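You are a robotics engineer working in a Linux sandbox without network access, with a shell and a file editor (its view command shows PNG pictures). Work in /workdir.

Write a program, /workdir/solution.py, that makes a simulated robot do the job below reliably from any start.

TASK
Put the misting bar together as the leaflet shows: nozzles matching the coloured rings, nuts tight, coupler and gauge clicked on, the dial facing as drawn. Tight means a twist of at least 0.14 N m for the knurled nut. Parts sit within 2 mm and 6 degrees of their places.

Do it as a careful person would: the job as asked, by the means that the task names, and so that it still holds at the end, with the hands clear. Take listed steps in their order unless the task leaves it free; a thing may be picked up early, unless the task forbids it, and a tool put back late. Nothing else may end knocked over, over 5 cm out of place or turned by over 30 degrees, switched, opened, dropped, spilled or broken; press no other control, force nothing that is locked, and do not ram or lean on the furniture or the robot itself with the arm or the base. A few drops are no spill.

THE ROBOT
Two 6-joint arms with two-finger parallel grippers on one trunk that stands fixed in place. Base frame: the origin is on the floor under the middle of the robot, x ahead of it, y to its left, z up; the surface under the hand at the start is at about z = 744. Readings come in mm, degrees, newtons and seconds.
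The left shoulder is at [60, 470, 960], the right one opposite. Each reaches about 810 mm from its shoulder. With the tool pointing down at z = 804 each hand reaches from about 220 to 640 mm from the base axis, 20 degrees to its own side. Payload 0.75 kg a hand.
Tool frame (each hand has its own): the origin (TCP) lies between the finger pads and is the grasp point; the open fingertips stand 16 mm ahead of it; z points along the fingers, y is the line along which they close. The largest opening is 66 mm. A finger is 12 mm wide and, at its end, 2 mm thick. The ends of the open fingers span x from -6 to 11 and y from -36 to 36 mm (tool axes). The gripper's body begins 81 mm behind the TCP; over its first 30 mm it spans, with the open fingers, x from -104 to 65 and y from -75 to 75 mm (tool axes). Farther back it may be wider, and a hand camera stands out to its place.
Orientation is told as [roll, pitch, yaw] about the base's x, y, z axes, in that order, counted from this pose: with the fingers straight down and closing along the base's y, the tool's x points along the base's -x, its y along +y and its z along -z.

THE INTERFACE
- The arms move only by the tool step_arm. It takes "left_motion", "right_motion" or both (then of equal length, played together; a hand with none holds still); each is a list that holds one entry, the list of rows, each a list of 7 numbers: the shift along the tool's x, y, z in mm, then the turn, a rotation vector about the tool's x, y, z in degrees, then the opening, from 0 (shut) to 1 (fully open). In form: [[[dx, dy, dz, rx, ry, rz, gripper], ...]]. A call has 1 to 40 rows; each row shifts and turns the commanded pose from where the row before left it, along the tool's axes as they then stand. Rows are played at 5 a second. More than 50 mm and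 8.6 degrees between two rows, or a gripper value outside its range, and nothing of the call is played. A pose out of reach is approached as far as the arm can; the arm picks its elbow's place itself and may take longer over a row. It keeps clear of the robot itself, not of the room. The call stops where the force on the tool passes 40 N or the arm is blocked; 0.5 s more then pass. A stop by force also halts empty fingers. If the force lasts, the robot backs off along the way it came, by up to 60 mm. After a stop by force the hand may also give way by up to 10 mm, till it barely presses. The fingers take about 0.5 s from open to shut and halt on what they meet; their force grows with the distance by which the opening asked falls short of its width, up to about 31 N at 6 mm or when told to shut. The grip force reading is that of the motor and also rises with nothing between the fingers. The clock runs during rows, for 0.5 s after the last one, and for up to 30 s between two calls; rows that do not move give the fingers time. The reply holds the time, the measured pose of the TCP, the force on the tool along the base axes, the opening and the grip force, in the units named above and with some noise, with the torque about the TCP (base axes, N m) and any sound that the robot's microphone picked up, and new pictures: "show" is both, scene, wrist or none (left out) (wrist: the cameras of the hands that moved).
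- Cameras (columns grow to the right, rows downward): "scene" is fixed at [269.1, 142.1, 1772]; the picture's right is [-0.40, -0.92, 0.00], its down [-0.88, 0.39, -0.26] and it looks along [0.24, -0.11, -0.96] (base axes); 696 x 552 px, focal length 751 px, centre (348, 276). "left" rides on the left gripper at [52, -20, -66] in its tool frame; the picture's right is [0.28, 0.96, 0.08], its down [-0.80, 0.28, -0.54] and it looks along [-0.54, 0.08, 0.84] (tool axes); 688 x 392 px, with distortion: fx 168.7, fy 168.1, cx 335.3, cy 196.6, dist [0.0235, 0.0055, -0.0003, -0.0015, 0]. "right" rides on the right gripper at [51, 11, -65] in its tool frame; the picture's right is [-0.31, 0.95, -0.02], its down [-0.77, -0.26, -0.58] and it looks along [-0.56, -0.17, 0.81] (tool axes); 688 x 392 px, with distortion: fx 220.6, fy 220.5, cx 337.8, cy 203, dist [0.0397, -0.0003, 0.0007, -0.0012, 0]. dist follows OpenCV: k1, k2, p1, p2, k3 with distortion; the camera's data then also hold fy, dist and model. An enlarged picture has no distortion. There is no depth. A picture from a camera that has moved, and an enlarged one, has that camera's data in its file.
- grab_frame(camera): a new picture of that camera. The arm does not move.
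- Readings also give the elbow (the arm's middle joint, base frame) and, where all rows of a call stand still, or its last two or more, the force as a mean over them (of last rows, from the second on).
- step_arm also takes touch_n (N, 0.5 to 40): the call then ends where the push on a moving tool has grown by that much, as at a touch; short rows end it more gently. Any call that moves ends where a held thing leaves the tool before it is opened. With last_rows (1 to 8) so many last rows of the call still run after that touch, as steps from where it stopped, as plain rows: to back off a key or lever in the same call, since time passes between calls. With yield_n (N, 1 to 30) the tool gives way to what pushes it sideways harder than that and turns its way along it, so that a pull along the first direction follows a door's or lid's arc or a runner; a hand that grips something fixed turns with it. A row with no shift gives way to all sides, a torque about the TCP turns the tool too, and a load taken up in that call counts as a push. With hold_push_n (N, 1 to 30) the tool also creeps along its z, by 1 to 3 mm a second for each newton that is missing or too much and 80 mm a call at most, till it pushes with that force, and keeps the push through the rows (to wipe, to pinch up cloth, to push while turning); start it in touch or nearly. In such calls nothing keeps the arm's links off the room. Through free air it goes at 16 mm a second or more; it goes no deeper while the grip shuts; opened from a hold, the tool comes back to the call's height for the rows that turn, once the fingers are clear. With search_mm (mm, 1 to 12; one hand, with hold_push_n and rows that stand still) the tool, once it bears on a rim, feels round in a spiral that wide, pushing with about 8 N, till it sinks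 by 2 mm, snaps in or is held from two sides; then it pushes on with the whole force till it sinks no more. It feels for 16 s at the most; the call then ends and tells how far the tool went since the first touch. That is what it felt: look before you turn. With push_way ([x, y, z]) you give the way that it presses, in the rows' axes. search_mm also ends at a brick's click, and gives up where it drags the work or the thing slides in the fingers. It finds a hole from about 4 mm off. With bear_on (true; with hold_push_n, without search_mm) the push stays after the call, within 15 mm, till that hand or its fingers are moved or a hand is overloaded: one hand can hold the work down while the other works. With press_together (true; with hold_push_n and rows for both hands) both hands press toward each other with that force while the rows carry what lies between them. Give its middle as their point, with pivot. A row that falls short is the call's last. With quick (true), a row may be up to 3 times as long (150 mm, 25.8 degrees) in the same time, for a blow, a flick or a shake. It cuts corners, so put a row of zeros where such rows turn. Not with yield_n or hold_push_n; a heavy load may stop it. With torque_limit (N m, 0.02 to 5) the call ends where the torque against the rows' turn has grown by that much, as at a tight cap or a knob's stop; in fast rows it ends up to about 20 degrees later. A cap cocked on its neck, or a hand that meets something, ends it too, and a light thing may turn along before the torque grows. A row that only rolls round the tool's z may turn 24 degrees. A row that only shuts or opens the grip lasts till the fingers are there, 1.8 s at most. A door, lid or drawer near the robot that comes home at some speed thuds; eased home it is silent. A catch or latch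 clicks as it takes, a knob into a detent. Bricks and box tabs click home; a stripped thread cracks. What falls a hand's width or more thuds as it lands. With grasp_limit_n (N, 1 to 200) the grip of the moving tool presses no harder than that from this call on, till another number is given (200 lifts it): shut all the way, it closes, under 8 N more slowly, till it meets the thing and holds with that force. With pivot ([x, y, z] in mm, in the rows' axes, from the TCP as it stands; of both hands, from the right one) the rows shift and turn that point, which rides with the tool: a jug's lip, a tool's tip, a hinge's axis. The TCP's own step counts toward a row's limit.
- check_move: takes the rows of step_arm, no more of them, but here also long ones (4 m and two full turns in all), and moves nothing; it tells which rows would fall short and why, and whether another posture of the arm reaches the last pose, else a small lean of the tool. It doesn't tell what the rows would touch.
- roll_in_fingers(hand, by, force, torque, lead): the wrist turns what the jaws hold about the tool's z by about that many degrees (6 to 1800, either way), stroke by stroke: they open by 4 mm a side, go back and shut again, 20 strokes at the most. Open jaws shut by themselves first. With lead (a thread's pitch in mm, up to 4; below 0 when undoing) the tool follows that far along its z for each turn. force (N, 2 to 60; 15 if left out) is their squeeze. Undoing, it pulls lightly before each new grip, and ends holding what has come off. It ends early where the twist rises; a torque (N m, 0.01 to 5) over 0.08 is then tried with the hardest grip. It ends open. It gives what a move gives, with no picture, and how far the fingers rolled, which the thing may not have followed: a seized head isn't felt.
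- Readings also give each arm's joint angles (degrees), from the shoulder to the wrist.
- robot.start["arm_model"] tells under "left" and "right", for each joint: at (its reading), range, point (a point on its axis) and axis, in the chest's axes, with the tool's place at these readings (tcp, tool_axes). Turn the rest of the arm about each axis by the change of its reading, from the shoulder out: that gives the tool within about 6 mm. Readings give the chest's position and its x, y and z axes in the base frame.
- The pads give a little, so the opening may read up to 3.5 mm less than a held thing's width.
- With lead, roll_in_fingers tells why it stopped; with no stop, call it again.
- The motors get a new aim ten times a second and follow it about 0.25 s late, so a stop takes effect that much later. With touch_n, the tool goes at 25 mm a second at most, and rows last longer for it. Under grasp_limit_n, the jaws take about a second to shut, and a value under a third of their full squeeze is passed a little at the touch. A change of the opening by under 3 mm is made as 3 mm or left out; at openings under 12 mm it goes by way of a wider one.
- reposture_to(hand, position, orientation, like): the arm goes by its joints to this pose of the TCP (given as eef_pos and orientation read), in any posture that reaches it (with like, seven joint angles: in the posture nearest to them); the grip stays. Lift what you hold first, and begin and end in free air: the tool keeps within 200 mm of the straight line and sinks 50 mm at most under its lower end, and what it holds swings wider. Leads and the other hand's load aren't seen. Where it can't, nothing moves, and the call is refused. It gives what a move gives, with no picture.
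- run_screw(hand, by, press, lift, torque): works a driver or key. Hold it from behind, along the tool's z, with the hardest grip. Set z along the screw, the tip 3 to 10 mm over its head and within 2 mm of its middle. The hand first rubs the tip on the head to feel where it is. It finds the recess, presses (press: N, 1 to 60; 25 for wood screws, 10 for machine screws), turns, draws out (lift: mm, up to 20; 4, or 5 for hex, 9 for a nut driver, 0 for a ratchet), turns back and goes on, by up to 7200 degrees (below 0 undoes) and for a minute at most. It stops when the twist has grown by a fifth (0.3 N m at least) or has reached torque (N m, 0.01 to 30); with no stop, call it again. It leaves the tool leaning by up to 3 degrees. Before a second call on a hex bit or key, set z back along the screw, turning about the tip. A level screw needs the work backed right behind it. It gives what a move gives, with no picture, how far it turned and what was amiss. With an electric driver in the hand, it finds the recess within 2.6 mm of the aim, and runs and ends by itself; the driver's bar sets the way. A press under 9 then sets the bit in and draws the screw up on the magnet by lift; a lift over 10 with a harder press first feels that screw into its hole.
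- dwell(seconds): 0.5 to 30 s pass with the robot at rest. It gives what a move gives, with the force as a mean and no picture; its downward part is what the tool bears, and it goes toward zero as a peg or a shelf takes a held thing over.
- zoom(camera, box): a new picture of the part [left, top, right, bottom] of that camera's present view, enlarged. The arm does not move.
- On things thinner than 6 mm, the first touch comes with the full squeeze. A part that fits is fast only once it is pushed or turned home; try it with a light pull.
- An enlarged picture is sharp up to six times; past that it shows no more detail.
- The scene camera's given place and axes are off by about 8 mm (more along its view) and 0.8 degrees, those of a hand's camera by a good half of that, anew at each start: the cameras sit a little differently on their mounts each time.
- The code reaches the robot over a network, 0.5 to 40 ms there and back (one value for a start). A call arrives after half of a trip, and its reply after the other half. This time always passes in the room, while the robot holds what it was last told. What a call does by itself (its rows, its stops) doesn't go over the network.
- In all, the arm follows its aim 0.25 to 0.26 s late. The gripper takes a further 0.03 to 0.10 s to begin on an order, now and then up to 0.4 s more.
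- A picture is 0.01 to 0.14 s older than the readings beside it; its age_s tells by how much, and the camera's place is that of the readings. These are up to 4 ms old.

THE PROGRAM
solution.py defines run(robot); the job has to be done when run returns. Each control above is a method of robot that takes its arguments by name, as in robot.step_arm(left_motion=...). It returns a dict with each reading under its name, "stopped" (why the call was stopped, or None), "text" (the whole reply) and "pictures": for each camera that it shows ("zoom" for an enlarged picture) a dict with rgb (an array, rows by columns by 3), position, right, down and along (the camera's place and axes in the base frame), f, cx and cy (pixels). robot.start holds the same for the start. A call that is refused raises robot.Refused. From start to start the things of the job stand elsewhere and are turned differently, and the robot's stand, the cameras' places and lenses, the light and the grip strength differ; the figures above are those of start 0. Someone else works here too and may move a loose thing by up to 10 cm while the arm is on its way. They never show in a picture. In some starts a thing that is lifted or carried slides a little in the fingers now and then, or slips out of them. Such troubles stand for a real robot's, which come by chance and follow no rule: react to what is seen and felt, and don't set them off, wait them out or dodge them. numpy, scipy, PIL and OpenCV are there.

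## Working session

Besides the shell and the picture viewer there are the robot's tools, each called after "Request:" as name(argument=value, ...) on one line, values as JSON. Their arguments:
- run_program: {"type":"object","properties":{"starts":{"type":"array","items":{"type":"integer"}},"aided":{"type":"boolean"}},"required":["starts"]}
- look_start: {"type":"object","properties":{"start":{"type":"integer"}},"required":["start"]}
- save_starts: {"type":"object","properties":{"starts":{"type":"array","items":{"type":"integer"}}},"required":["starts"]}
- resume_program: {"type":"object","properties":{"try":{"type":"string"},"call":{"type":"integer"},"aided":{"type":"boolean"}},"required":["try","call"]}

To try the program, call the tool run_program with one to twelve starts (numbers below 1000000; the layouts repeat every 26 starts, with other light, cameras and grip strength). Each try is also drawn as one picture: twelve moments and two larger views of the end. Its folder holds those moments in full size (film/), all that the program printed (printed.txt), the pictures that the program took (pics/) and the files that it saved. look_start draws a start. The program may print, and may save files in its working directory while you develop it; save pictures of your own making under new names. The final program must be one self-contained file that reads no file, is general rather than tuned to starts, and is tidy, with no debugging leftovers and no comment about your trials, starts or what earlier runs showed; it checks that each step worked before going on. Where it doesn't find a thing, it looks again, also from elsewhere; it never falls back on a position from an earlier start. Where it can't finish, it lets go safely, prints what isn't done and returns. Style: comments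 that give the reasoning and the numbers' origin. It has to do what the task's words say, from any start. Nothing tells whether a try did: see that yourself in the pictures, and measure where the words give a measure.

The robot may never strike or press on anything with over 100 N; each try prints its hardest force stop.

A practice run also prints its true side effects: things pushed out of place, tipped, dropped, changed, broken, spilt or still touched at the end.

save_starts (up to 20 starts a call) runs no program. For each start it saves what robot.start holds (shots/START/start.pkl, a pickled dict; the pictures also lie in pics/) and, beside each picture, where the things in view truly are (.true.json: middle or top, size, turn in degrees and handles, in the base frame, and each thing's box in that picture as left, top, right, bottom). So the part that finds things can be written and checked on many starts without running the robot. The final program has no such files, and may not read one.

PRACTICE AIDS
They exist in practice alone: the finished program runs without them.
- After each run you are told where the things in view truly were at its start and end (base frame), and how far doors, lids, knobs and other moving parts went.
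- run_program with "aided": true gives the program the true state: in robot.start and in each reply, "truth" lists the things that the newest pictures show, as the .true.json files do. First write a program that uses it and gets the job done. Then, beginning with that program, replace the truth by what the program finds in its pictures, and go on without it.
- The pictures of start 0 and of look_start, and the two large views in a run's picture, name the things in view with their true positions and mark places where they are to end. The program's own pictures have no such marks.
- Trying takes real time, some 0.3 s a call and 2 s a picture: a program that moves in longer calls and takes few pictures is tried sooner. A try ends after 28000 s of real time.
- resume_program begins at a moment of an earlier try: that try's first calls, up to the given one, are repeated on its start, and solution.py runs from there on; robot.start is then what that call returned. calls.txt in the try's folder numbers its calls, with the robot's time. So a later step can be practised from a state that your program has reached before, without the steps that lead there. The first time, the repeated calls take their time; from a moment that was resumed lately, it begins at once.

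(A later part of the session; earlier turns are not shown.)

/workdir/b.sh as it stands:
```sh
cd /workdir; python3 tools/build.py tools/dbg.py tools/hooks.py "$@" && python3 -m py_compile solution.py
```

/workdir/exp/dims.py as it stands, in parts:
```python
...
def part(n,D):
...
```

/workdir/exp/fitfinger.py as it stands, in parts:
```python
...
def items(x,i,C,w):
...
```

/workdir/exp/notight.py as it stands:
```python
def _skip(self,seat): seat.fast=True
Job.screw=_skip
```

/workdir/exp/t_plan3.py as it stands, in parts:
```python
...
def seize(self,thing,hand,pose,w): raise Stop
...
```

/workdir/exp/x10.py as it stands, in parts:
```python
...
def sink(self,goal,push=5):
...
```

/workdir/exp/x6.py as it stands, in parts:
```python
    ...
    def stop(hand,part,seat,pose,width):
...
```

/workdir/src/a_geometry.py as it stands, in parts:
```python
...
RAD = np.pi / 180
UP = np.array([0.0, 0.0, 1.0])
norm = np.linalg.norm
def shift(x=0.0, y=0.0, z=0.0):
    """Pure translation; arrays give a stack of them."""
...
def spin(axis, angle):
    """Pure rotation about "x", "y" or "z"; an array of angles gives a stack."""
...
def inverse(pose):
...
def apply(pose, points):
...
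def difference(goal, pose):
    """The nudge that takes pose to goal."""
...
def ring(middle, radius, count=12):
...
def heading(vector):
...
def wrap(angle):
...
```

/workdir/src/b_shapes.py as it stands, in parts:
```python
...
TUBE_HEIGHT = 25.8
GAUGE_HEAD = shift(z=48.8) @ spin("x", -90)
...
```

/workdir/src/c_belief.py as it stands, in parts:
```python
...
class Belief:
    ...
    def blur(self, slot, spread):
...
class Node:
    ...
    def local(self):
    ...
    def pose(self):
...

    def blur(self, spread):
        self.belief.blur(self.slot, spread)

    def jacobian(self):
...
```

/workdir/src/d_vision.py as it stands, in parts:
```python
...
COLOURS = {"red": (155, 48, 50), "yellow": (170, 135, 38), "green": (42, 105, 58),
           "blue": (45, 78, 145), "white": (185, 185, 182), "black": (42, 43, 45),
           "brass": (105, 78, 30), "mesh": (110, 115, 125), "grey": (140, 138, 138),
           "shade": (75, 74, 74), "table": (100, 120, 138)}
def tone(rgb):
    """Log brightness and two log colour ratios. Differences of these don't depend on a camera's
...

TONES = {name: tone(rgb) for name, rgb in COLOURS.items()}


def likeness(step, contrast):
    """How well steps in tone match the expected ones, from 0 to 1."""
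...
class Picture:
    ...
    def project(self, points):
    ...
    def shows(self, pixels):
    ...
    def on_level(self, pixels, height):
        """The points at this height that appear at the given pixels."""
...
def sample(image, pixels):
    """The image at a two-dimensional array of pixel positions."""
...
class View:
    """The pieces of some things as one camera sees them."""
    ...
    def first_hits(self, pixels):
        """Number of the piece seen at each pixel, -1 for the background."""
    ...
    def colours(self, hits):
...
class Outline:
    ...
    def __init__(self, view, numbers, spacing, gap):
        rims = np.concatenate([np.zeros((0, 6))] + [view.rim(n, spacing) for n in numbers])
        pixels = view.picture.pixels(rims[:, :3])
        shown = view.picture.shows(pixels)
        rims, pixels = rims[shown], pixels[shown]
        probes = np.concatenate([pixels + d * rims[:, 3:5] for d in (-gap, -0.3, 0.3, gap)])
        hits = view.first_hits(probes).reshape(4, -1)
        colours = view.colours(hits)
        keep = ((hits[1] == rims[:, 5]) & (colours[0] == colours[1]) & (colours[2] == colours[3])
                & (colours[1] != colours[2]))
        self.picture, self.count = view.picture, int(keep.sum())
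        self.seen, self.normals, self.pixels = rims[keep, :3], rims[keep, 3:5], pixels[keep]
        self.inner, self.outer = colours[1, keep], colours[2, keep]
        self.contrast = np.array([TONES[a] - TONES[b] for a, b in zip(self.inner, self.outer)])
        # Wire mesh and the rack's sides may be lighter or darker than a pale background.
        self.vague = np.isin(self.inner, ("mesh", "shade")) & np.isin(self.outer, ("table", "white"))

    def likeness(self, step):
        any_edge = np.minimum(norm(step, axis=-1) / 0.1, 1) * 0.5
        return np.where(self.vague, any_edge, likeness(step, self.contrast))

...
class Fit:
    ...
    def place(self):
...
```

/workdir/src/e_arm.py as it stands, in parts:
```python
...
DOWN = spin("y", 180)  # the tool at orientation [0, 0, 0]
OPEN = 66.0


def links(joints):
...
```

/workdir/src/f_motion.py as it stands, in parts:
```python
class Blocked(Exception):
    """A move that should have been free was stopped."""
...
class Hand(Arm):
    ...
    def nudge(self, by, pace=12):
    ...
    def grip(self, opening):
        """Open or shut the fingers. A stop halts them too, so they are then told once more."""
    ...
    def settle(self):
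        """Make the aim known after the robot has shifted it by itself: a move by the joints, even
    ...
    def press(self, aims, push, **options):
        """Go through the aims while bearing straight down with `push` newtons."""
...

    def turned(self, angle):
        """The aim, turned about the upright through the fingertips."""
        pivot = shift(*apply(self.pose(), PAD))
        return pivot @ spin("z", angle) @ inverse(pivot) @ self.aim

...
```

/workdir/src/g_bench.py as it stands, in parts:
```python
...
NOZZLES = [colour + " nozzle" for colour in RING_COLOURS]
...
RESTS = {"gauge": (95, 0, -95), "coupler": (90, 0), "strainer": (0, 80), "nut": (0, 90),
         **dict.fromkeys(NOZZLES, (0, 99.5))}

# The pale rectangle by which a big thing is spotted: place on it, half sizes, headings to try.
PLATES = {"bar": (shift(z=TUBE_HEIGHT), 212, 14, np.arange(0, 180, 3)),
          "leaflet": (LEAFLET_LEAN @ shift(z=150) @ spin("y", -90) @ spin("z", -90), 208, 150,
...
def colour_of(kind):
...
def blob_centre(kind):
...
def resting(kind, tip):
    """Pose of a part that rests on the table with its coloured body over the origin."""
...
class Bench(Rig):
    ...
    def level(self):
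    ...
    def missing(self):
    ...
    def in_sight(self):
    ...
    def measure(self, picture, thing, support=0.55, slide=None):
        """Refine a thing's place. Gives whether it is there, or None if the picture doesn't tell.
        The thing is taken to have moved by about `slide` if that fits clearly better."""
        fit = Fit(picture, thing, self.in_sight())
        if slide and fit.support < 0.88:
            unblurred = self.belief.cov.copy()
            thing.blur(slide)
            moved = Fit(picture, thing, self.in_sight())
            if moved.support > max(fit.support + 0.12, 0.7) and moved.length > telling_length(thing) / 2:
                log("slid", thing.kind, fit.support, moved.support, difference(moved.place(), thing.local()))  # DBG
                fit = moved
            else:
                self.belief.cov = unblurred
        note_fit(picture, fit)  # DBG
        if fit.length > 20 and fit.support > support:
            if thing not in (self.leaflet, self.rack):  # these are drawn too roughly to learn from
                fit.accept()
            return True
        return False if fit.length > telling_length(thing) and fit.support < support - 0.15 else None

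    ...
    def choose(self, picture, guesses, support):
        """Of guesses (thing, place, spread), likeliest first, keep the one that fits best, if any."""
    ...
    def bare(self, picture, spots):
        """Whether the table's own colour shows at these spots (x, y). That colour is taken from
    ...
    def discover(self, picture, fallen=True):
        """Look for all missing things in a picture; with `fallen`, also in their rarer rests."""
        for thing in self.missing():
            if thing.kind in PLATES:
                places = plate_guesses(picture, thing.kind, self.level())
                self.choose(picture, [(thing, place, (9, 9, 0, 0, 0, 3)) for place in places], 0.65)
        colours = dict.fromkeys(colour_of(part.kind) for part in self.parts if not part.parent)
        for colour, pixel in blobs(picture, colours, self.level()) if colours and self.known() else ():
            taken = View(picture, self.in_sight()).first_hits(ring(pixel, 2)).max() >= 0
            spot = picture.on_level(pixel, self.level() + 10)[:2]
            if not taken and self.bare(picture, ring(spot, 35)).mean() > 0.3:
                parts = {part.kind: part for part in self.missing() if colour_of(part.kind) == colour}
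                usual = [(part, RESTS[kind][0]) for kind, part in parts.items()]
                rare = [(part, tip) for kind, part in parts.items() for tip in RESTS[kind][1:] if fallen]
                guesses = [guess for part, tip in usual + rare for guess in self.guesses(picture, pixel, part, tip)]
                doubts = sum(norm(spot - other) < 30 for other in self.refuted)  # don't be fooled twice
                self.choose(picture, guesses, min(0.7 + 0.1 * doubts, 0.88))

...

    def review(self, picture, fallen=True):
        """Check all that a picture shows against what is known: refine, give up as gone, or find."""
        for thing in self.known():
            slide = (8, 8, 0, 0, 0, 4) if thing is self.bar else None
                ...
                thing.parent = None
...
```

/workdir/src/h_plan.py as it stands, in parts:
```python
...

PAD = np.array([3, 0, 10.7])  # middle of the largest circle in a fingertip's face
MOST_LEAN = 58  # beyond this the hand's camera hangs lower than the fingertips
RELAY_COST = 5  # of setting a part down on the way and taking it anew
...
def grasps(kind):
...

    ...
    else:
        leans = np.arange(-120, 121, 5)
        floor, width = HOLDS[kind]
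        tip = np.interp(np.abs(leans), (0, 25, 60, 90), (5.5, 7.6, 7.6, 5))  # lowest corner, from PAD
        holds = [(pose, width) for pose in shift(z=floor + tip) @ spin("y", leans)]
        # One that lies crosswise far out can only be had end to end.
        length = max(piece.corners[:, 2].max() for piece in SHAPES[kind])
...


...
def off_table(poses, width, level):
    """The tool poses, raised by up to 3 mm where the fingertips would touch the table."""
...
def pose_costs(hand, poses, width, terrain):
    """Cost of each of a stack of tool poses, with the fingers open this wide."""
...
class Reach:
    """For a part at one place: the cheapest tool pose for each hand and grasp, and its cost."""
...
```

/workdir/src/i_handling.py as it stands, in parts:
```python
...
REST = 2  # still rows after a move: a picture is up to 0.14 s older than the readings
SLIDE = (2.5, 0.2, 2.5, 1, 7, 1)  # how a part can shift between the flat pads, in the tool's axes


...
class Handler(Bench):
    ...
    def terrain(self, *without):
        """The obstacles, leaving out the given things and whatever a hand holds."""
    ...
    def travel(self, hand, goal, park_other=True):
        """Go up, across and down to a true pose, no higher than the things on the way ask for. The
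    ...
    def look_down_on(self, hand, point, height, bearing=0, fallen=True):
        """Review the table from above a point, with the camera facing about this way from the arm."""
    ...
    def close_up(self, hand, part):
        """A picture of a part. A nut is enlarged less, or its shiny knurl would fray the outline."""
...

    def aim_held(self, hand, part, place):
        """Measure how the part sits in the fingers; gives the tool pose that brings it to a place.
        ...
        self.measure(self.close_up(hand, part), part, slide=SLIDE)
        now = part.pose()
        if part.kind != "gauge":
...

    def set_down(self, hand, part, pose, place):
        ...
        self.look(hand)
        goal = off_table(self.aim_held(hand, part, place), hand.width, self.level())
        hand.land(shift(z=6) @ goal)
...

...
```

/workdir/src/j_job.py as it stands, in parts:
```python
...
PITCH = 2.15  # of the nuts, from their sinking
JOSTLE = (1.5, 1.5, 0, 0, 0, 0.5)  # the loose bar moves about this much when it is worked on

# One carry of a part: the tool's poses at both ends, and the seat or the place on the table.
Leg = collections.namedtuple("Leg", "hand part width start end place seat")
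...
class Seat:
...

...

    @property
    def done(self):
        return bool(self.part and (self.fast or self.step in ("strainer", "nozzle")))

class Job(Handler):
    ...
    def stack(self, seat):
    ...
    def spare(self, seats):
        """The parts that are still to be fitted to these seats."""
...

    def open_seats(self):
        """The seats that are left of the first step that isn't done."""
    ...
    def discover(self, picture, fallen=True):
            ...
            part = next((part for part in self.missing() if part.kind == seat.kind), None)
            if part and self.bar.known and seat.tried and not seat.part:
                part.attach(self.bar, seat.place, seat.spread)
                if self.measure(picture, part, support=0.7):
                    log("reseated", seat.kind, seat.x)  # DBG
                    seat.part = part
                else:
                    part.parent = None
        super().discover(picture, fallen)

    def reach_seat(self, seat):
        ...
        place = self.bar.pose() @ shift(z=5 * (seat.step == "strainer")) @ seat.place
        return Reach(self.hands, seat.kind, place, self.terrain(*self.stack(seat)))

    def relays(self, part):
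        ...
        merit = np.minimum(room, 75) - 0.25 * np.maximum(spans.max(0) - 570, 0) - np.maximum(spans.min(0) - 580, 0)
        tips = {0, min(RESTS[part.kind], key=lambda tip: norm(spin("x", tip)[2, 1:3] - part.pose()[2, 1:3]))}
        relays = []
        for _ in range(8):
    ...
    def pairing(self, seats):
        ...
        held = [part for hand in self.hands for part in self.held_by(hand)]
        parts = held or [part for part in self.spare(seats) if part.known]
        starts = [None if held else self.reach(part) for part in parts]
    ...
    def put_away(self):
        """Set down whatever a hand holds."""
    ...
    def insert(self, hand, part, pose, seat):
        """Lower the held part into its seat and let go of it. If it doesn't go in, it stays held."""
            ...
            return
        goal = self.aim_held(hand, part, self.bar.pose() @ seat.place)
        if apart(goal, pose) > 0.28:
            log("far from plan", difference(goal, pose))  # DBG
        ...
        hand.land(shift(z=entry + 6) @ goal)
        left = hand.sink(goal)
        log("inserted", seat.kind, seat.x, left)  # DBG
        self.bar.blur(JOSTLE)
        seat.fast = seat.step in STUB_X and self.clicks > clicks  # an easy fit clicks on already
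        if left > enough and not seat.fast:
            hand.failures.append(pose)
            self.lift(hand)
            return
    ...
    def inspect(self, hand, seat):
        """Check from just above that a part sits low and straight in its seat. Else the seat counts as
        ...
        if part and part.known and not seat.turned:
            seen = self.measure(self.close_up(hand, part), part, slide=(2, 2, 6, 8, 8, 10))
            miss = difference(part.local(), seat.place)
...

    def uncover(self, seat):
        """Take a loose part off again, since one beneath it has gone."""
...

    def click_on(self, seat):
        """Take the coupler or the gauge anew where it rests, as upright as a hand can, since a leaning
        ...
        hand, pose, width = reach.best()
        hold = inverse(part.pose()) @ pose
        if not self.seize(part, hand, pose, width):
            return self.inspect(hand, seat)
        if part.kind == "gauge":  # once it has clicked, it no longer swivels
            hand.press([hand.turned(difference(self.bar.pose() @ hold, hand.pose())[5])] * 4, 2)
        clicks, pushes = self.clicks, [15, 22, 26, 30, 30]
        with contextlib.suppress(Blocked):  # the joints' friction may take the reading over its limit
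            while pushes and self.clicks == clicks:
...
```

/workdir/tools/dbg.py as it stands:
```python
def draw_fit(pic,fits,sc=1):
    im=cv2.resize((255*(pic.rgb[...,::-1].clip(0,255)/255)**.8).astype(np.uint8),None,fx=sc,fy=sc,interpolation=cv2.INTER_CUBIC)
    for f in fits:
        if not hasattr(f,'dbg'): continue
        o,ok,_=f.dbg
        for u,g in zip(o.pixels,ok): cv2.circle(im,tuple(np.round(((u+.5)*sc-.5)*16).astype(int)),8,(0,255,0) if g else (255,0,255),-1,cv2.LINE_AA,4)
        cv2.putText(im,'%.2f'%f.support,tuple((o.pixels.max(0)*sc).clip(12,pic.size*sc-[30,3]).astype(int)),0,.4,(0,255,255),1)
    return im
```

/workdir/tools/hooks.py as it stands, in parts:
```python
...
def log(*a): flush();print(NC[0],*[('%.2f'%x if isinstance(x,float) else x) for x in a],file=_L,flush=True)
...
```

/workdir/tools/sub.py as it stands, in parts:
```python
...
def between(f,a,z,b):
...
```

View /workdir/v/a.png

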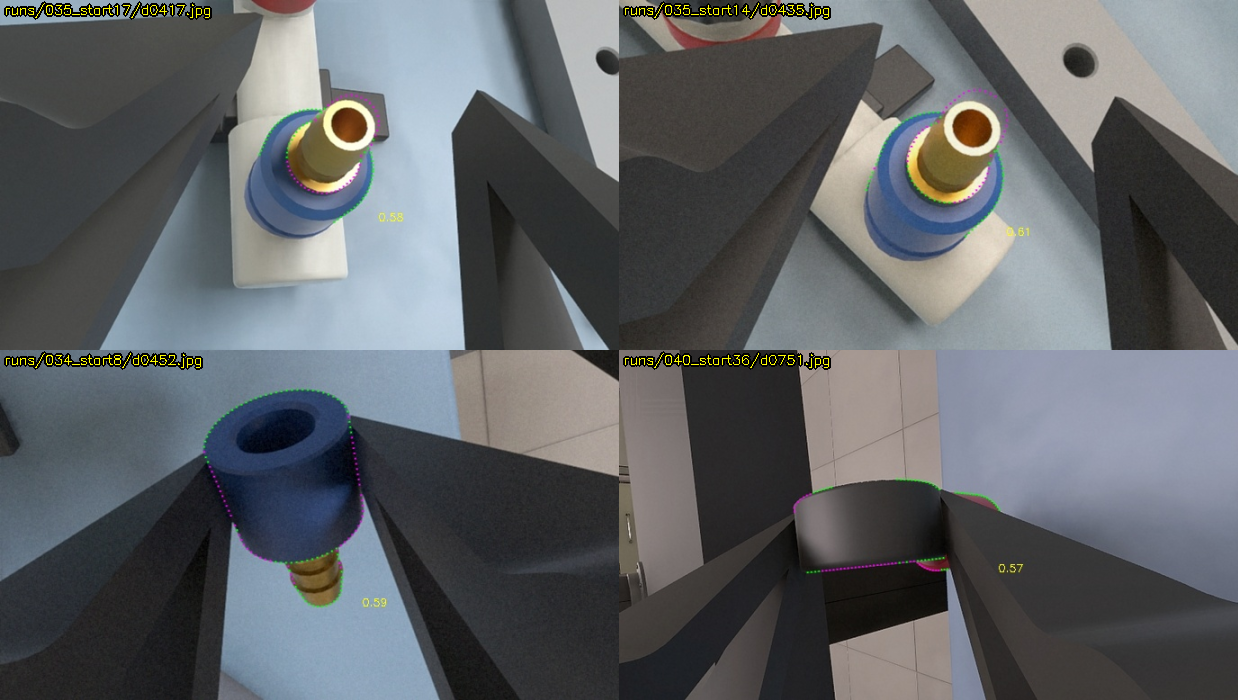

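```bash
cd /workdir && ls -lt exp | head -12; cat exp/dims.py
```

```text
total 784
-rw-r--r-- 1 agent agent    710 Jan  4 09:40 x10.py
-rw-r--r-- 1 agent agent   1474 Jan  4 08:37 t_plan3.py
-rw-r--r-- 1 agent agent    949 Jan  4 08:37 t_elbow.py
-rw-r--r-- 1 agent agent    433 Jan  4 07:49 hyp.py
-rw-r--r-- 1 agent agent    520 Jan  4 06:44 x9.py
-rw-r--r-- 1 agent agent   1439 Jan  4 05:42 t_plan2.py
-rw-r--r-- 1 agent agent     53 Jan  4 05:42 notight.py
-rw-r--r-- 1 agent agent    473 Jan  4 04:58 ld.py
-rw-r--r-- 1 agent agent    208 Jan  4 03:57 x3.py
-rw-r--r-- 1 agent agent   1040 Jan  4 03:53 x8.py
-rw-r--r-- 1 agent agent   1233 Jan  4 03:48 x7.py
from eng import *
D=dict(pitch=60,sx=188,sxr=188,zt=26,rt=13.5,rc=16,c0=167,c1=212,rr=13,zr0=44,zr1=51,rb=12.5,zb=52,zb2=54,rp=10.6,rp2=9.5,zp=64,rh=5.7,zh=62.5,
       rcol=13,zcol=46,rsb=7,rsb2=5,zsb=64,zsb2=60,rsr=4.7,rsr2=3,zsr=63,zsr2=60,fx=150,fw=9,fl=45,fh=5,fh2=11,fy=20,fz=26,
       s_r=9,s_z0=22,s_z1=31,s_rp=4,s_rp2=2.8,s_zp=35.5,s_z2=37,s_rm=5,
       n_rf=9,n_zf=3,n_r=6.7,n_z1=16.5,n_r2=5,n_z2=19,
       k_r=15.7,k_z1=20,k_r2=14.3,k_z2=21.5,k_rh=7.2,k_r0=15,
       c_r=13,c_z1=24,c_r2=11,c_z2=26,c_rb=7.5,c_zb=30,c_rs=5.6,c_rt=4.8,c_z3=50,
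       g_r=12.5,g_z1=22,g_r2=10.5,g_z2=24,g_zc=50,g_R=20,g_b=11,g_f=11)
def at(x,y=0,z=0,R=np.eye(3)): return frame(R,(x,y,z))
def bar(D):
    d=type('d',(),D);P=[]
    A=at(0,0,d.zt,Rv([0,90,0]))
    xs=np.linspace(-170,170,7)
    for a,b in zip(xs,xs[1:]): P.append(lathe('white',[(d.rt,a),(d.rt,b)],A))
    for sg in (-1,1):
        P.append(lathe('white',[(d.rc-1,sg*d.c0),(d.rc,sg*(d.c0+1)),(d.rc,sg*(d.c1-1.5)),(d.rc-1.5,sg*d.c1)],A))
        P.append(Piece('black',[(sg*d.fx+a*d.fw,b*y,z) for a in(-1,1) for b in(-1,1) for y,z in((d.fl,0),(d.fl,d.fh),(d.fy,d.fh2))]))
        P.append(Piece('black',[(sg*d.fx+a*d.fw,b*d.fy,z) for a in(-1,1) for b in(-1,1) for z in(0.1,d.fz)]))
    for i,c in enumerate(['red','yellow','green','green','yellow']):
        T=at((i-2)*d.pitch)
        P+=[lathe('white',[(d.rb,d.zt),(d.rb,d.zb),(d.rp,d.zb2)],T),lathe(c,[(d.rr,d.zr0),(d.rr,d.zr1)],T),
            lathe('white',[(d.rp,d.zb2),(d.rp,d.zp-1),(d.rp2,d.zp)],T),lathe('hole',[(d.rh,d.zp),(d.rh,d.zp+.02)],T)][:3]
    P+=[lathe('blue',[(d.rcol,d.zt),(d.rcol,d.zcol-.7),(d.rcol-.7,d.zcol)],at(-d.sx)),lathe('red',[(d.rcol,d.zt),(d.rcol,d.zcol-.7),(d.rcol-.7,d.zcol)],at(d.sxr)),
        lathe('brass',[(d.rsb,d.zcol),(d.rsb,d.zsb2),(d.rsb2,d.zsb)],at(-d.sx)),lathe('brass',[(d.rsr,d.zcol),(d.rsr,d.zsr2),(d.rsr2,d.zsr)],at(d.sxr))]
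    return P
def part(n,D):
    d=type('d',(),D)
    if n=='misting bar': return bar(D)
    if n=='strainer': return [lathe('blue',[(d.s_r,d.s_z0),(d.s_r,d.s_z1-.5),(d.s_r-.5,d.s_z1)]),lathe('blue',[(d.s_rp,d.s_z1),(d.s_rp,d.s_zp),(d.s_rp2,d.s_z2)]),lathe('mesh',[(d.s_rm-1,0),(d.s_rm,1.5),(d.s_rm,d.s_z0)])]
    if 'nozzle' in n:
        c=n.split()[0];return [lathe(c,[(d.n_rf,0),(d.n_rf,d.n_zf)]),lathe(c,[(d.n_r,d.n_zf),(d.n_r,d.n_z1),(d.n_r2,d.n_z2)])]
    if 'nut' in n: return [lathe('black',[(d.k_r0,0),(d.k_r,1),(d.k_r,d.k_z1),(d.k_r2,d.k_z2)]),lathe('dark',[(d.k_rh,d.k_z2),(d.k_rh,d.k_z2+.02)])]
    if 'coupler' in n: return [lathe('blue',[(d.c_r-.7,0),(d.c_r,.7),(d.c_r,d.c_z1),(d.c_r2,d.c_z2)]),lathe('brass',[(d.c_rb,d.c_z2),(d.c_rb,d.c_zb)]),lathe('brass',[(d.c_rs,d.c_zb),(d.c_rs,d.c_z3-5),(d.c_rt,d.c_z3)])]
    if 'gauge' in n: return [lathe('red',[(d.g_r-.7,0),(d.g_r,.7),(d.g_r,d.g_z1),(d.g_r2,d.g_z2)]),lathe('brass',[(5.3,d.g_z2),(5.3,d.g_zc-15)]),
        lathe('black',[(d.g_R-1,-d.g_f),(d.g_R,1-d.g_f),(d.g_R,d.g_b-1.5),(d.g_R-1.5,d.g_b)],at(0,0,d.g_zc,Rv([-90,0,0])))]
D.update({'pitch': 60, 'sx': 188, 'sxr': 188, 'zt': 25.8, 'rt': 13.5, 'rc': 16.5, 'c0': 165.8, 'c1': 212.0, 'rr': 13.33, 'zr0': 42.2, 'zr1': 51, 'rb': 12.8, 'zb': 51.85, 'zb2': 53.9, 'rp': 11.05, 'rp2': 10.3, 'zp': 63.75, 'rcol': 13.4, 'zcol': 45.8, 'rsb': 6.7, 'rsb2': 4.93, 'zsb': 61.9, 'zsb2': 58.7, 'rsr': 4.96, 'rsr2': 3.27, 'zsr': 61.9, 'zsr2': 58.7, 'fx': 152, 'fw': 8.7, 'fl': 44.75, 'fh': 5.5, 'fh2': 11.1, 'fy': 18, 'fz': 25.5, 's_r': 8.92, 's_z0': 22, 's_z1': 30.9, 's_rp': 3.96, 's_rp2': 2.9, 's_zp': 35.45, 's_z2': 36.9, 's_rm': 5.09, 'n_rf': 8.96, 'n_zf': 2.9, 'n_r': 6.75, 'n_z1': 16.08, 'n_r2': 4.98, 'n_z2': 18.87, 'k_r': 16.2, 'k_z1': 19.66, 'k_r2': 14.57, 'k_z2': 21.34, 'k_rh': 7.35, 'k_r0':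 15.78, 'c_r': 12.8, 'c_z1': 21.42, 'c_r2': 10.35, 'c_z2': 23.55, 'c_rb': 7.75, 'c_zb': 27.36, 'c_rs': 5.52, 'c_rt': 4.5, 'c_z3': 46, 'g_r': 12.8, 'g_z1': 21.5, 'g_r2': 10.4, 'g_z2': 23.6, 'g_zc': 50, 'g_R': 19, 'g_b': 10, 'g_f': 10})
D.update({'fh2':11.4,'fy':17.8,'c_r': 12.78, 'c_z1': 21.3, 'c_r2': 10.5, 'c_z2': 23.4, 'c_rb': 7.78, 'c_zb': 27.27, 'c_rs': 5.66, 'c_rt': 4.67, 'c_z3': 46.16, 'g_r': 12.8, 'g_z1': 21.3, 'g_r2': 10.7, 'g_z2': 23.3, 'g_zc': 49.42, 'g_R': 19.42, 'g_b': 9.3, 'g_f': 9.9})
```

```bash
cd /workdir && cat > /tmp/e4.py <<'EOF'
import sys;sys.path.insert(0,'tools');from sub import *
# brass glints
sub('d','''TONES = {name: tone(rgb) for name, rgb in COLOURS.items()}
''','''TONES = {name: tone(rgb) for name, rgb in COLOURS.items()}
GLINTING = {**TONES, "brass": tone((250, 225, 160))}  # where it mirrors a lamp
''')
sub('d','''        self.inner, self.outer = colours[1, keep], colours[2, keep]
        self.contrast = np.array([TONES[a] - TONES[b] for a, b in zip(self.inner, self.outer)])
''','''        inner, outer = colours[1, keep], colours[2, keep]
        self.contrasts = [np.array([tones[a] - tones[b] for a, b in zip(inner, outer)])
                          for tones in [TONES] + [GLINTING] * ("brass" in inner)]
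''')
sub('d','np.isin(self.inner, ("mesh", "shade")) & np.isin(self.outer,','np.isin(inner, ("mesh", "shade")) & np.isin(outer,')
sub('d','any_edge, likeness(step, self.contrast))','any_edge, np.max([likeness(step, c) for c in self.contrasts], 0))')
# blur about a pivot
sub('c','''    def blur(self, spread):
        self.belief.blur(self.slot, spread)
''','''    def blur(self, spread, pivot=None):
        """Allow for a shift, and for a turn about the frame's origin or a point of its parent."""
        rates = np.diag(np.array(spread, float))
        if pivot is not None:
            rates[:3, 3:] = np.cross(rates[3:, 3:] * RAD, self.local()[:3, 3] - pivot).T
        self.belief.cov[np.ix_(self.slot, self.slot)] += rates @ rates.T
''')
sub('g','thing.blur(slide)','thing.blur(slide, PAD if thing.parent in self.hands else None)')
sub('h','''PAD = np.array([3, 0, 10.7])  # middle of the largest circle in a fingertip's face
''','')
sub('e','''OPEN = 66.0
''','''OPEN = 66.0
PAD = np.array([3, 0, 10.7])  # middle of the largest circle in a fingertip's face
''')
sub('i','''SLIDE = (2.5, 0.2, 2.5, 1, 7, 1)  # how a part can shift between the flat pads, in the tool's axes
''','''# How a part can shift in the fingers, in the tool's axes: mostly along the flat pads, but it may roll too.
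SLIDES = (2, 0.2, 2, 1, 8, 1), (4, 1, 4, 12, 20, 12)
''')
between('i','    def aim_held','        now = part.pose()','''    def check_hold(self, hand, part):
        """Measure how a part sits in the fingers. Gives False if it is clearly not as it should be."""
        picture = self.close_up(hand, part)
        return (self.measure(picture, part, slide=SLIDES[0]) or self.measure(picture, part, slide=SLIDES[1])) is not False

    def pose_for(self, part, place):
        """The tool pose that brings a held part to a place. A round part may have any heading there."""
''')
sub('i','''        goal = off_table(self.aim_held(hand, part, place),''','''        self.check_hold(hand, part)
        goal = off_table(self.pose_for(part, place),''')
sub('j','''        goal = self.aim_held(hand, part, self.bar.pose() @ seat.place)
''','''        if not self.check_hold(hand, part):
            return self.put_away()
        # The part beneath stands loosely, up to a millimetre off the middle.
        aside = shift(*difference(below[-1].local(), seat.place)[:2]) if below else np.eye(4)
        goal = self.pose_for(part, self.bar.pose() @ aside @ seat.place)
''')
sub('j','''        left = hand.sink(goal)
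''','''        left = hand.sink(goal)
        if seat.step == "nut" and left > enough:  # drawn off again, it might take the nozzle along
            log("caught", left)  # DBG
            hand.feel_round()
            self.bar.blur(2 * np.array(JOSTLE))
            left = hand.pose()[2, 3] - goal[2, 3]
''')
sub('f','''    def turned(self''','''    def feel_round(self):
        """Let the robot feel in a spiral for the way down. It reports success as a stop."""
        self.settle()
        with contextlib.suppress(Blocked):
            self.press([self.aim] * 2, 3, search_mm=4)
        self.settle()

    def turned(self''')
# rests
sub('g','(0, 99.5))}','(0, 99.5, 180))}')
between('g','            taken = View(','    def review','''            view = View(picture, self.in_sight())
            hits = view.first_hits(ring(pixel, 2))
            behind = view.colours(hits)
            taken = colour in behind or any(view.items[hit][0] not in (self.bar, self.rack) for hit in hits[hits >= 0])
            spot = picture.on_level(pixel, self.level() + 10)[:2]
            if not taken and (fallen or hits.max() < 0) and self.bare(picture, ring(spot, 35)).mean() > 0.3:
                parts = {part.kind: part for part in self.missing() if colour_of(part.kind) == colour}
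                usual = [(part, RESTS[kind][0]) for kind, part in parts.items()]
                rare = [(part, tip) for kind, part in parts.items() for tip in RESTS[kind][1:] if fallen]
                floors = [0] + [height for ledge, height in LEDGES.items() if ledge in behind]
                guesses = [guess for floor in floors for part, tip in usual + rare
                           for guess in self.guesses(picture, pixel, part, tip, floor)]
                doubts = sum(norm(spot - other) < 30 for other in self.refuted)  # don't be fooled twice
                self.choose(picture, guesses, min(0.7 + 0.1 * (doubts + (hits.max() >= 0)), 0.88))

    def guesses(self, picture, pixel, part, tip, floor):
        rest, lies = shift(z=floor) @ resting(part.kind, tip), tip % 180 != 0
        x, y, _ = picture.on_level(pixel, self.level() + apply(rest, blob_centre(part.kind))[2])
        headings = np.arange(0, 360, 45) if lies or part.kind == "gauge" else [0]
        wobble = (2, 8, 8) if floor else (0.3, 2, 2) if lies else (0, 0, 0)
        spread = (3, 3, *wobble, 15 * (len(headings) > 1))
        return [(part, place, spread) for place in shift(x, y) @ spin("z", headings) @ rest]

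''')
sub('g','''
# The pale rectangle''','''LEDGES = {"black": 8, "grey": 18}  # a dropped part may come to rest on a foot of the bar or on the rack

# The pale rectangle''')
sub('h','''        leans = np.arange(-120, 121, 5)
''','''        leans = np.arange(-180, 180, 5)
''')
sub('h','''        holds = [(pose, width) for pose in shift(z=floor + tip) @ spin("y", leans)]
''','''        by_flange = (np.abs(leans) > 100) & (kind in NOZZLES)
        holds = list(zip(shift(z=np.where(by_flange, 3, floor + tip)) @ spin("y", leans), np.where(by_flange, 17.9, width)))
''')
sub('j','''        tips = {0, min(RESTS[part.kind], key=lambda tip: norm(spin("x", tip)[2, 1:3] - part.pose()[2, 1:3]))}
''','''        rests = [tip for tip in RESTS[part.kind] if tip != 180]
        tips = {0, min(rests, key=lambda tip: norm(spin("x", tip)[2, 1:3] - part.pose()[2, 1:3]) if part.kind == "gauge"
                       else abs(np.cos(tip * RAD) - part.pose()[2, 2]))}
''')
# strays
sub('j','''        return Reach(self.hands, seat.kind, place, self.terrain(*self.stack(seat)))
''','''        return Reach(self.hands, seat.kind, place, self.terrain(*self.stack(seat), *self.misplaced([seat])))
''')
sub('j','''    def open_seats(self):''','''    def misplaced(self, seats):
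        """Those of them that are stuck on the bar, askew or the wrong way round."""
        return [part for part in self.spare(seats) if part.parent is self.bar]

    def open_seats(self):''')
sub('j','parts = held or [part for','parts = held or self.misplaced(seats) or [part for')
sub('j','''                if self.measure(picture, part, support=0.7):
                    log("reseated", seat.kind, seat.x)  # DBG
                    seat.part = part
                else:
                    part.parent = None
''','''                if not self.measure(picture, part, support=0.7, slide=ASKEW):
                    part.parent = None
                elif seat.holds(part):
                    log("reseated", seat.kind, seat.x)  # DBG
                    seat.part = part
''')
sub('j','seat.tried and not seat.part:','seat.tried and not seat.part and not self.misplaced([seat]):')
sub('j','''    @property
    def done(self):''','''    def holds(self, part):
        """Whether a part that rides on the bar sits low and straight here."""
        miss = difference(part.local(), self.place)
        return miss[2] < 3 and norm(miss[3:5]) < 8

    @property
    def done(self):''')
between('j','            seen = self.measure(self.close_up(hand, part), part, slide=(2','    def uncover','''            if not self.measure(self.close_up(hand, part), part, slide=ASKEW):
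                part.parent = None
            log("seated", bool(part.parent), difference(part.local(), seat.place))  # DBG
            if not (part.known and seat.holds(part)):
                seat.part = None

''')
sub('j','''# One carry of a part''','''ASKEW = (2, 2, 6, 11, 11, 10)  # about so far off is a part that has stuck on its way into a seat

# One carry of a part''')
sub('j','''worked on

ASKEW''','''worked on
ASKEW''')
sub('j','''    def click_on(self, seat):''','''    def dial_is_right(self, hand, gauge):
        """The gauge's outline is the same from both sides, so look at the face that is turned to the
        robot: the dial is about as pale as the tube beneath it, the back a third as pale."""
        side = -np.sign(self.bar.pose()[0, 1])
        spot = apply(gauge.pose(), (0, 45 * side, 0))
        bearing = heading(-side * self.bar.pose()[:3, 1]) - heading(spot - hand.base[:3, 3])
        self.look_down_on(hand, spot, 170, wrap(bearing))
        picture = self.picture(hand.camera)
        view, brightness = View(picture, self.in_sight()), []
        for thing, points in ((gauge, apply(GAUGE_HEAD, np.insert(ring(0, 8), 2, 9 * side, axis=1))),
                              (self.bar, [(x, 16 * side, TUBE_HEIGHT + 4) for x in range(170, 210, 4)])):
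            points = apply(thing.pose(), points)
            pixels = picture.project(points)
            shown = picture.shows(pixels) & [hit >= 0 and view.items[hit][0] is thing for hit in view.first_hits(pixels)]
            if shown.sum() < 3:
                return True
            brightness.append(np.median(sample(picture.rgb, pixels[None, shown])))
        log("dial", side, *map(float, brightness))  # DBG
        return (brightness[0] > 0.55 * brightness[1]) == (side < 0)

    def click_on(self, seat):''')
sub('j','''        hold = inverse(part.pose()) @ pose
        if not self.seize(part, hand, pose, width):
            return self.inspect(hand, seat)
''','''        hold = inverse(part.pose()) @ pose
        if part.kind == "gauge" and not self.dial_is_right(hand, part):
            part.place, seat.part = part.place @ spin("z", 180), None
            return
        if not (part.known and self.seize(part, hand, part.pose() @ hold, width)):
            return self.inspect(hand, seat)
''')
EOF
python3 /tmp/e4.py && bash b.sh && echo ok
```

```text
ok
```

```bash
cd /workdir && cat > /tmp/e5.py <<'EOF'
import sys;sys.path.insert(0,'tools');from sub import *
between('j','        rests = [tip for','        relays = []','''        tips = [0] if part.pose()[2, 2] > 0.9 else [tip for tip in RESTS[part.kind] if tip != 180]
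''')
EOF
python3 /tmp/e5.py; cat > exp/drop.py <<'EOF'
_take=Job.take;_CNT=collections.Counter();_RNG=[]
DROPS={'strainer':(2,),'nozzle':(2,5),'nut':(2,5),'coupler':(1,),'gauge':(1,)}
def _t(self,part,hand,pose,width):
    if not _RNG: _RNG.append(np.random.default_rng(int(self.level()*1000)))
    ok=_take(self,part,hand,pose,width);k=part.kind.split()[-1];_CNT[k]+=ok
    if ok and _CNT[k] in DROPS[k]:
        r=_RNG[0];by=(self.bar.pose()[:3,3]-hand.pose()[:3,3])*r.uniform(.1,.6);by[2]=r.uniform(10,50)
        g=shift(*by)@hand.pose()
        if np.isfinite(pose_costs(hand,(shift(z=-15)@g)[None],50,self.terrain()))[0]: self.travel(hand,g)
        else: hand.nudge(UP*30)
        hand.nudge(np.r_[0,0,5,r.normal(size=2)*14,0],20)
        log('DROP',part.kind,part.pose()[:3,3]);hand.grip(hand.width+8);raise Blocked('test drop')
    return ok
Job.take=_t
EOF
bash b.sh exp/notight.py exp/drop.py
```

```text
(no output)
```

Request:
run_program(starts=[29,31,32,37])

```text
start 29: the program ran to its end; ended at 1771 s after 956 calls; force stops 1, the hardest at 40 N; side effects: none; picture: runs/043_start29/film.png
truly, at the start (base frame, mm): misting bar middle [488.0, 32.0, 773.0], turned -101.0 degrees; strainer middle [504.0, 403.0, 759.0], turned -138.0 degrees; red nozzle middle [610.0, -326.0, 750.0], turned 64.0 degrees; strainer middle [389.0, -161.0, 759.0], turned 14.0 degrees; yellow nozzle middle [298.0, 55.0, 750.0], turned 169.0 degrees; strainer middle [592.0, 144.0, 759.0], turned -129.0 degrees; green nozzle middle [268.0, 20.0, 750.0], turned 4.0 degrees; strainer middle [569.0, -69.0, 759.0], turned -141.0 degrees; green nozzle middle [294.0, 213.0, 750.0], turned 82.0 degrees; strainer middle [297.0, -93.0, 759.0], turned 96.0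 degrees; yellow nozzle middle [400.0, -299.0, 750.0], turned 118.0 degrees; knurled nut middle [412.0, 53.0, 751.0], turned 57.0 degrees; knurled nut middle [488.0, -377.0, 751.0], turned -164.0 degrees; knurled nut middle [317.0, -355.0, 751.0], turned -149.0 degrees; knurled nut middle [515.0, -274.0, 751.0], turned -161.0 degrees; knurled nut middle [306.0, -21.0, 751.0], turned 72.0 degrees
truly, at the end (base frame, mm): misting bar middle [471.0, 31.0, 773.0], turned -100.0 degrees; strainer middle [470.0, 32.0, 801.0], turned -179.0 degrees; red nozzle middle [492.0, 149.0, 823.0], turned 149.0 degrees; yellow nozzle middle [482.0, 90.0, 823.0], turned -139.0 degrees; green nozzle middle [461.0, -28.0, 823.0], turned -57.0 degrees; green nozzle middle [256.0, 29.0, 748.0], turned -14.0 degrees; yellow nozzle middle [450.0, -87.0, 823.0], turned -108.0 degrees; knurled nut middle [481.0, 90.0, 815.0], turned -2.0 degrees; knurled nut middle [309.0, 37.0, 751.0], turned 178.0 degrees; knurled nut middle [460.0, -28.0, 815.0], turned 109.0 degrees; knurled nut middle [449.0, -87.0, 815.0], turned 105.0 degrees; knurled nut middle [492.0, 149.0, 815.0], turned -105.0 degrees; hose coupler middle [610.0, -129.0, 754.0], turned 143.0 degrees; pressure gauge middle [375.0, -25.0, 753.0], turned -103.0 degrees; strainer holder middle [349.0, 197.0, 751.0], turned -101.0 degrees
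Stopped: a nut is out of reach.
Not done: nut at -120 mm is loose, nut at -60 mm is loose, nut at 0 mm is missing, nut at 60 mm is loose, nut at 120 mm is loose, coupler at -188 mm is missing, gauge at 188 mm is missing.

start 31: the program ran to its end; ended at 2260 s after 1131 calls; force stops 1, the hardest at 40 N; side effects: none; picture: runs/043_start31/film.png
truly, at the start (base frame, mm): misting bar middle [461.0, -73.0, 770.0], turned -76.0 degrees; strainer middle [262.0, -420.0, 756.0], turned 51.0 degrees; red nozzle middle [385.0, 166.0, 747.0], turned -58.0 degrees; strainer middle [340.0, 318.0, 756.0], turned -128.0 degrees; yellow nozzle middle [563.0, -168.0, 747.0], turned -11.0 degrees; strainer middle [344.0, 266.0, 756.0], turned 20.0 degrees; green nozzle middle [621.0, -358.0, 747.0], turned -124.0 degrees; strainer middle [302.0, -260.0, 756.0], turned 51.0 degrees; green nozzle middle [259.0, 130.0, 747.0], turned 161.0 degrees; strainer middle [549.0, -134.0, 756.0], turned -81.0 degrees; yellow nozzle middle [352.0, -245.0, 747.0], turned -155.0 degrees; knurled nut middle [537.0, -442.0, 748.0], turned -165.0 degrees; knurled nut middle [562.0, -307.0, 748.0], turned 147.0 degrees; knurled nut middle [377.0, -160.0, 748.0], turned 128.0 degrees; knurled nut middle [422.0, -370.0, 748.0], turned 63.0 degrees; knurled nut middle [283.0, -113.0, 748.0], turned -71.0 degrees
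truly, at the end (base frame, mm): misting bar middle [445.0, -85.0, 770.0], turned -72.0 degrees; red nozzle middle [404.0, 23.0, 823.0], turned -117.0 degrees; yellow nozzle middle [421.0, -32.0, 823.0], turned 14.0 degrees; strainer middle [426.0, -28.0, 798.0], turned -41.0 degrees; green nozzle middle [463.0, -142.0, 820.0], turned 126.0 degrees; green nozzle middle [445.0, -85.0, 820.0], turned 115.0 degrees; yellow nozzle middle [482.0, -199.0, 820.0], turned 138.0 degrees; knurled nut middle [445.0, -331.0, 754.0], turned -88.0 degrees; knurled nut middle [264.0, -99.0, 748.0], turned -154.0 degrees; knurled nut middle [463.0, -142.0, 812.0], turned 65.0 degrees; knurled nut middle [445.0, -85.0, 812.0], turned -47.0 degrees; knurled nut middle [482.0, -199.0, 812.0], turned -119.0 degrees; hose coupler middle [603.0, -418.0, 751.0], turned 12.0 degrees; pressure gauge middle [427.0, -552.0, 750.0], turned -27.0 degrees
Stopped: the nut step didn't succeed after many tries.
Not done: nut at -120 mm is missing, nut at -60 mm is missing, nut at 0 mm is loose, nut at 60 mm is loose, nut at 120 mm is loose, coupler at -188 mm is missing, gauge at 188 mm is missing.

start 32: the program ran to its end; ended at 1459 s after 765 calls; force stops 0; side effects: none; picture: runs/043_start32/film.png
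truly, at the start (base frame, mm): misting bar middle [496.0, -49.0, 771.0], turned -108.0 degrees; strainer middle [433.0, 275.0, 758.0], turned 45.0 degrees; red nozzle middle [373.0, -141.0, 749.0], turned 180.0 degrees; strainer middle [344.0, -105.0, 758.0], turned -122.0 degrees; yellow nozzle middle [291.0, -238.0, 749.0], turned -105.0 degrees; strainer middle [271.0, 50.0, 758.0], turned -5.0 degrees; green nozzle middle [475.0, 256.0, 749.0], turned -45.0 degrees; strainer middle [647.0, 173.0, 758.0], turned -167.0 degrees; green nozzle middle [417.0, -38.0, 749.0], turned 163.0 degrees; strainer middle [564.0, 216.0, 758.0], turned 79.0 degrees; yellow nozzle middle [324.0, 150.0, 749.0], turned 68.0 degrees; knurled nut middle [444.0, -427.0, 750.0], turned 16.0 degrees; knurled nut middle [433.0, -295.0, 750.0], turned -77.0 degrees; knurled nut middle [347.0, -192.0, 750.0], turned -114.0 degrees; knurled nut middle [327.0, 49.0, 750.0], turned -175.0 degrees; knurled nut middle [678.0, -395.0, 750.0], turned -91.0 degrees
truly, at the end (base frame, mm): misting bar middle [441.0, -60.0, 771.0], turned -107.0 degrees; red nozzle middle [276.0, 18.0, 749.0], turned 85.0 degrees; yellow nozzle middle [407.0, -175.0, 822.0], turned 170.0 degrees; green nozzle middle [441.0, -60.0, 822.0], turned -100.0 degrees; green nozzle middle [424.0, -117.0, 822.0], turned -42.0 degrees; strainer middle [475.0, 54.0, 800.0], turned 18.0 degrees; knurled nut middle [424.0, -118.0, 814.0], turned -81.0 degrees; knurled nut middle [276.0, 18.0, 753.0], turned 55.0 degrees; knurled nut middle [406.0, -175.0, 814.0], turned 170.0 degrees; knurled nut middle [441.0, -60.0, 814.0], turned 179.0 degrees; knurled nut middle [458.0, -3.0, 814.0], turned -99.0 degrees; pressure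 gauge middle [510.0, -353.0, 751.0], turned 161.0 degrees
Stopped: no red nozzle was found.
Not done: red nozzle at -120 mm is missing, nut at -120 mm is missing, nut at -60 mm is loose, nut at 0 mm is loose, nut at 60 mm is loose, nut at 120 mm is loose, coupler at -188 mm is missing, gauge at 188 mm is missing.

start 37: the program ran to its end; ended at 752 s after 296 calls; force stops 0; side effects: none; picture: runs/043_start37/film.png
truly, at the start (base frame, mm): misting bar middle [514.0, -76.0, 767.0], turned -102.0 degrees; strainer middle [354.0, -57.0, 754.0], turned 24.0 degrees; red nozzle middle [567.0, -302.0, 745.0], turned -141.0 degrees; strainer middle [412.0, 229.0, 754.0], turned 36.0 degrees; yellow nozzle middle [297.0, 68.0, 745.0], turned -52.0 degrees; strainer middle [589.0, 180.0, 754.0], turned 89.0 degrees; green nozzle middle [563.0, -474.0, 745.0], turned 28.0 degrees; strainer middle [651.0, 171.0, 754.0], turned 57.0 degrees; green nozzle middle [330.0, -311.0, 745.0], turned 101.0 degrees; strainer middle [323.0, 105.0, 754.0], turned -120.0 degrees; yellow nozzle middle [641.0, -345.0, 745.0], turned 180.0 degrees; knurled nut middle [393.0, -184.0, 746.0], turned 138.0 degrees; knurled nut middle [474.0, 173.0, 746.0], turned 124.0 degrees; knurled nut middle [406.0, -250.0, 746.0], turned -125.0 degrees; knurled nut middle [411.0, -548.0, 746.0], turned 171.0 degrees; knurled nut middle [451.0, -387.0, 746.0], turned 104.0 degrees
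truly, at the end (base frame, mm): misting bar middle [515.0, -77.0, 767.0], turned -102.0 degrees; strainer middle [503.0, -135.0, 796.0], turned -78.0 degrees; red nozzle middle [567.0, -302.0, 745.0], turned -141.0 degrees; strainer middle [539.0, 41.0, 796.0], turned -10.0 degrees; yellow nozzle middle [297.0, 68.0, 745.0], turned -52.0 degrees; strainer middle [515.0, -77.0, 796.0], turned 126.0 degrees; green nozzle middle [563.0, -474.0, 745.0], turned 28.0 degrees; strainer middle [528.0, -18.0, 796.0], turned 56.0 degrees; green nozzle middle [330.0, -311.0, 745.0], turned 101.0 degrees; strainer middle [396.0, 20.0, 763.0], turned -128.0 degrees; yellow nozzle middle [641.0, -345.0, 745.0], turned 180.0 degrees; knurled nut middle [393.0, -184.0, 746.0], turned 138.0 degrees; knurled nut middle [474.0, 173.0, 746.0], turned 124.0 degrees; knurled nut middle [406.0, -250.0, 746.0], turned -125.0 degrees; knurled nut middle [411.0, -548.0, 746.0], turned 171.0 degrees; knurled nut middle [451.0, -387.0, 746.0], turned 104.0 degrees
Stopped: no strainer was found.
Not done: strainer at 120 mm is missing, red nozzle at -120 mm is missing, yellow nozzle at -60 mm is missing, green nozzle at 0 mm is missing, green nozzle at 60 mm is missing, yellow nozzle at 120 mm is missing, nut at -120 mm is missing, nut at -60 mm is missing, nut at 0 mm is missing, nut at 60 mm is missing, nut at 120 mm is missing, coupler at -188 mm is missing, gauge at 188 mm is missing.
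```

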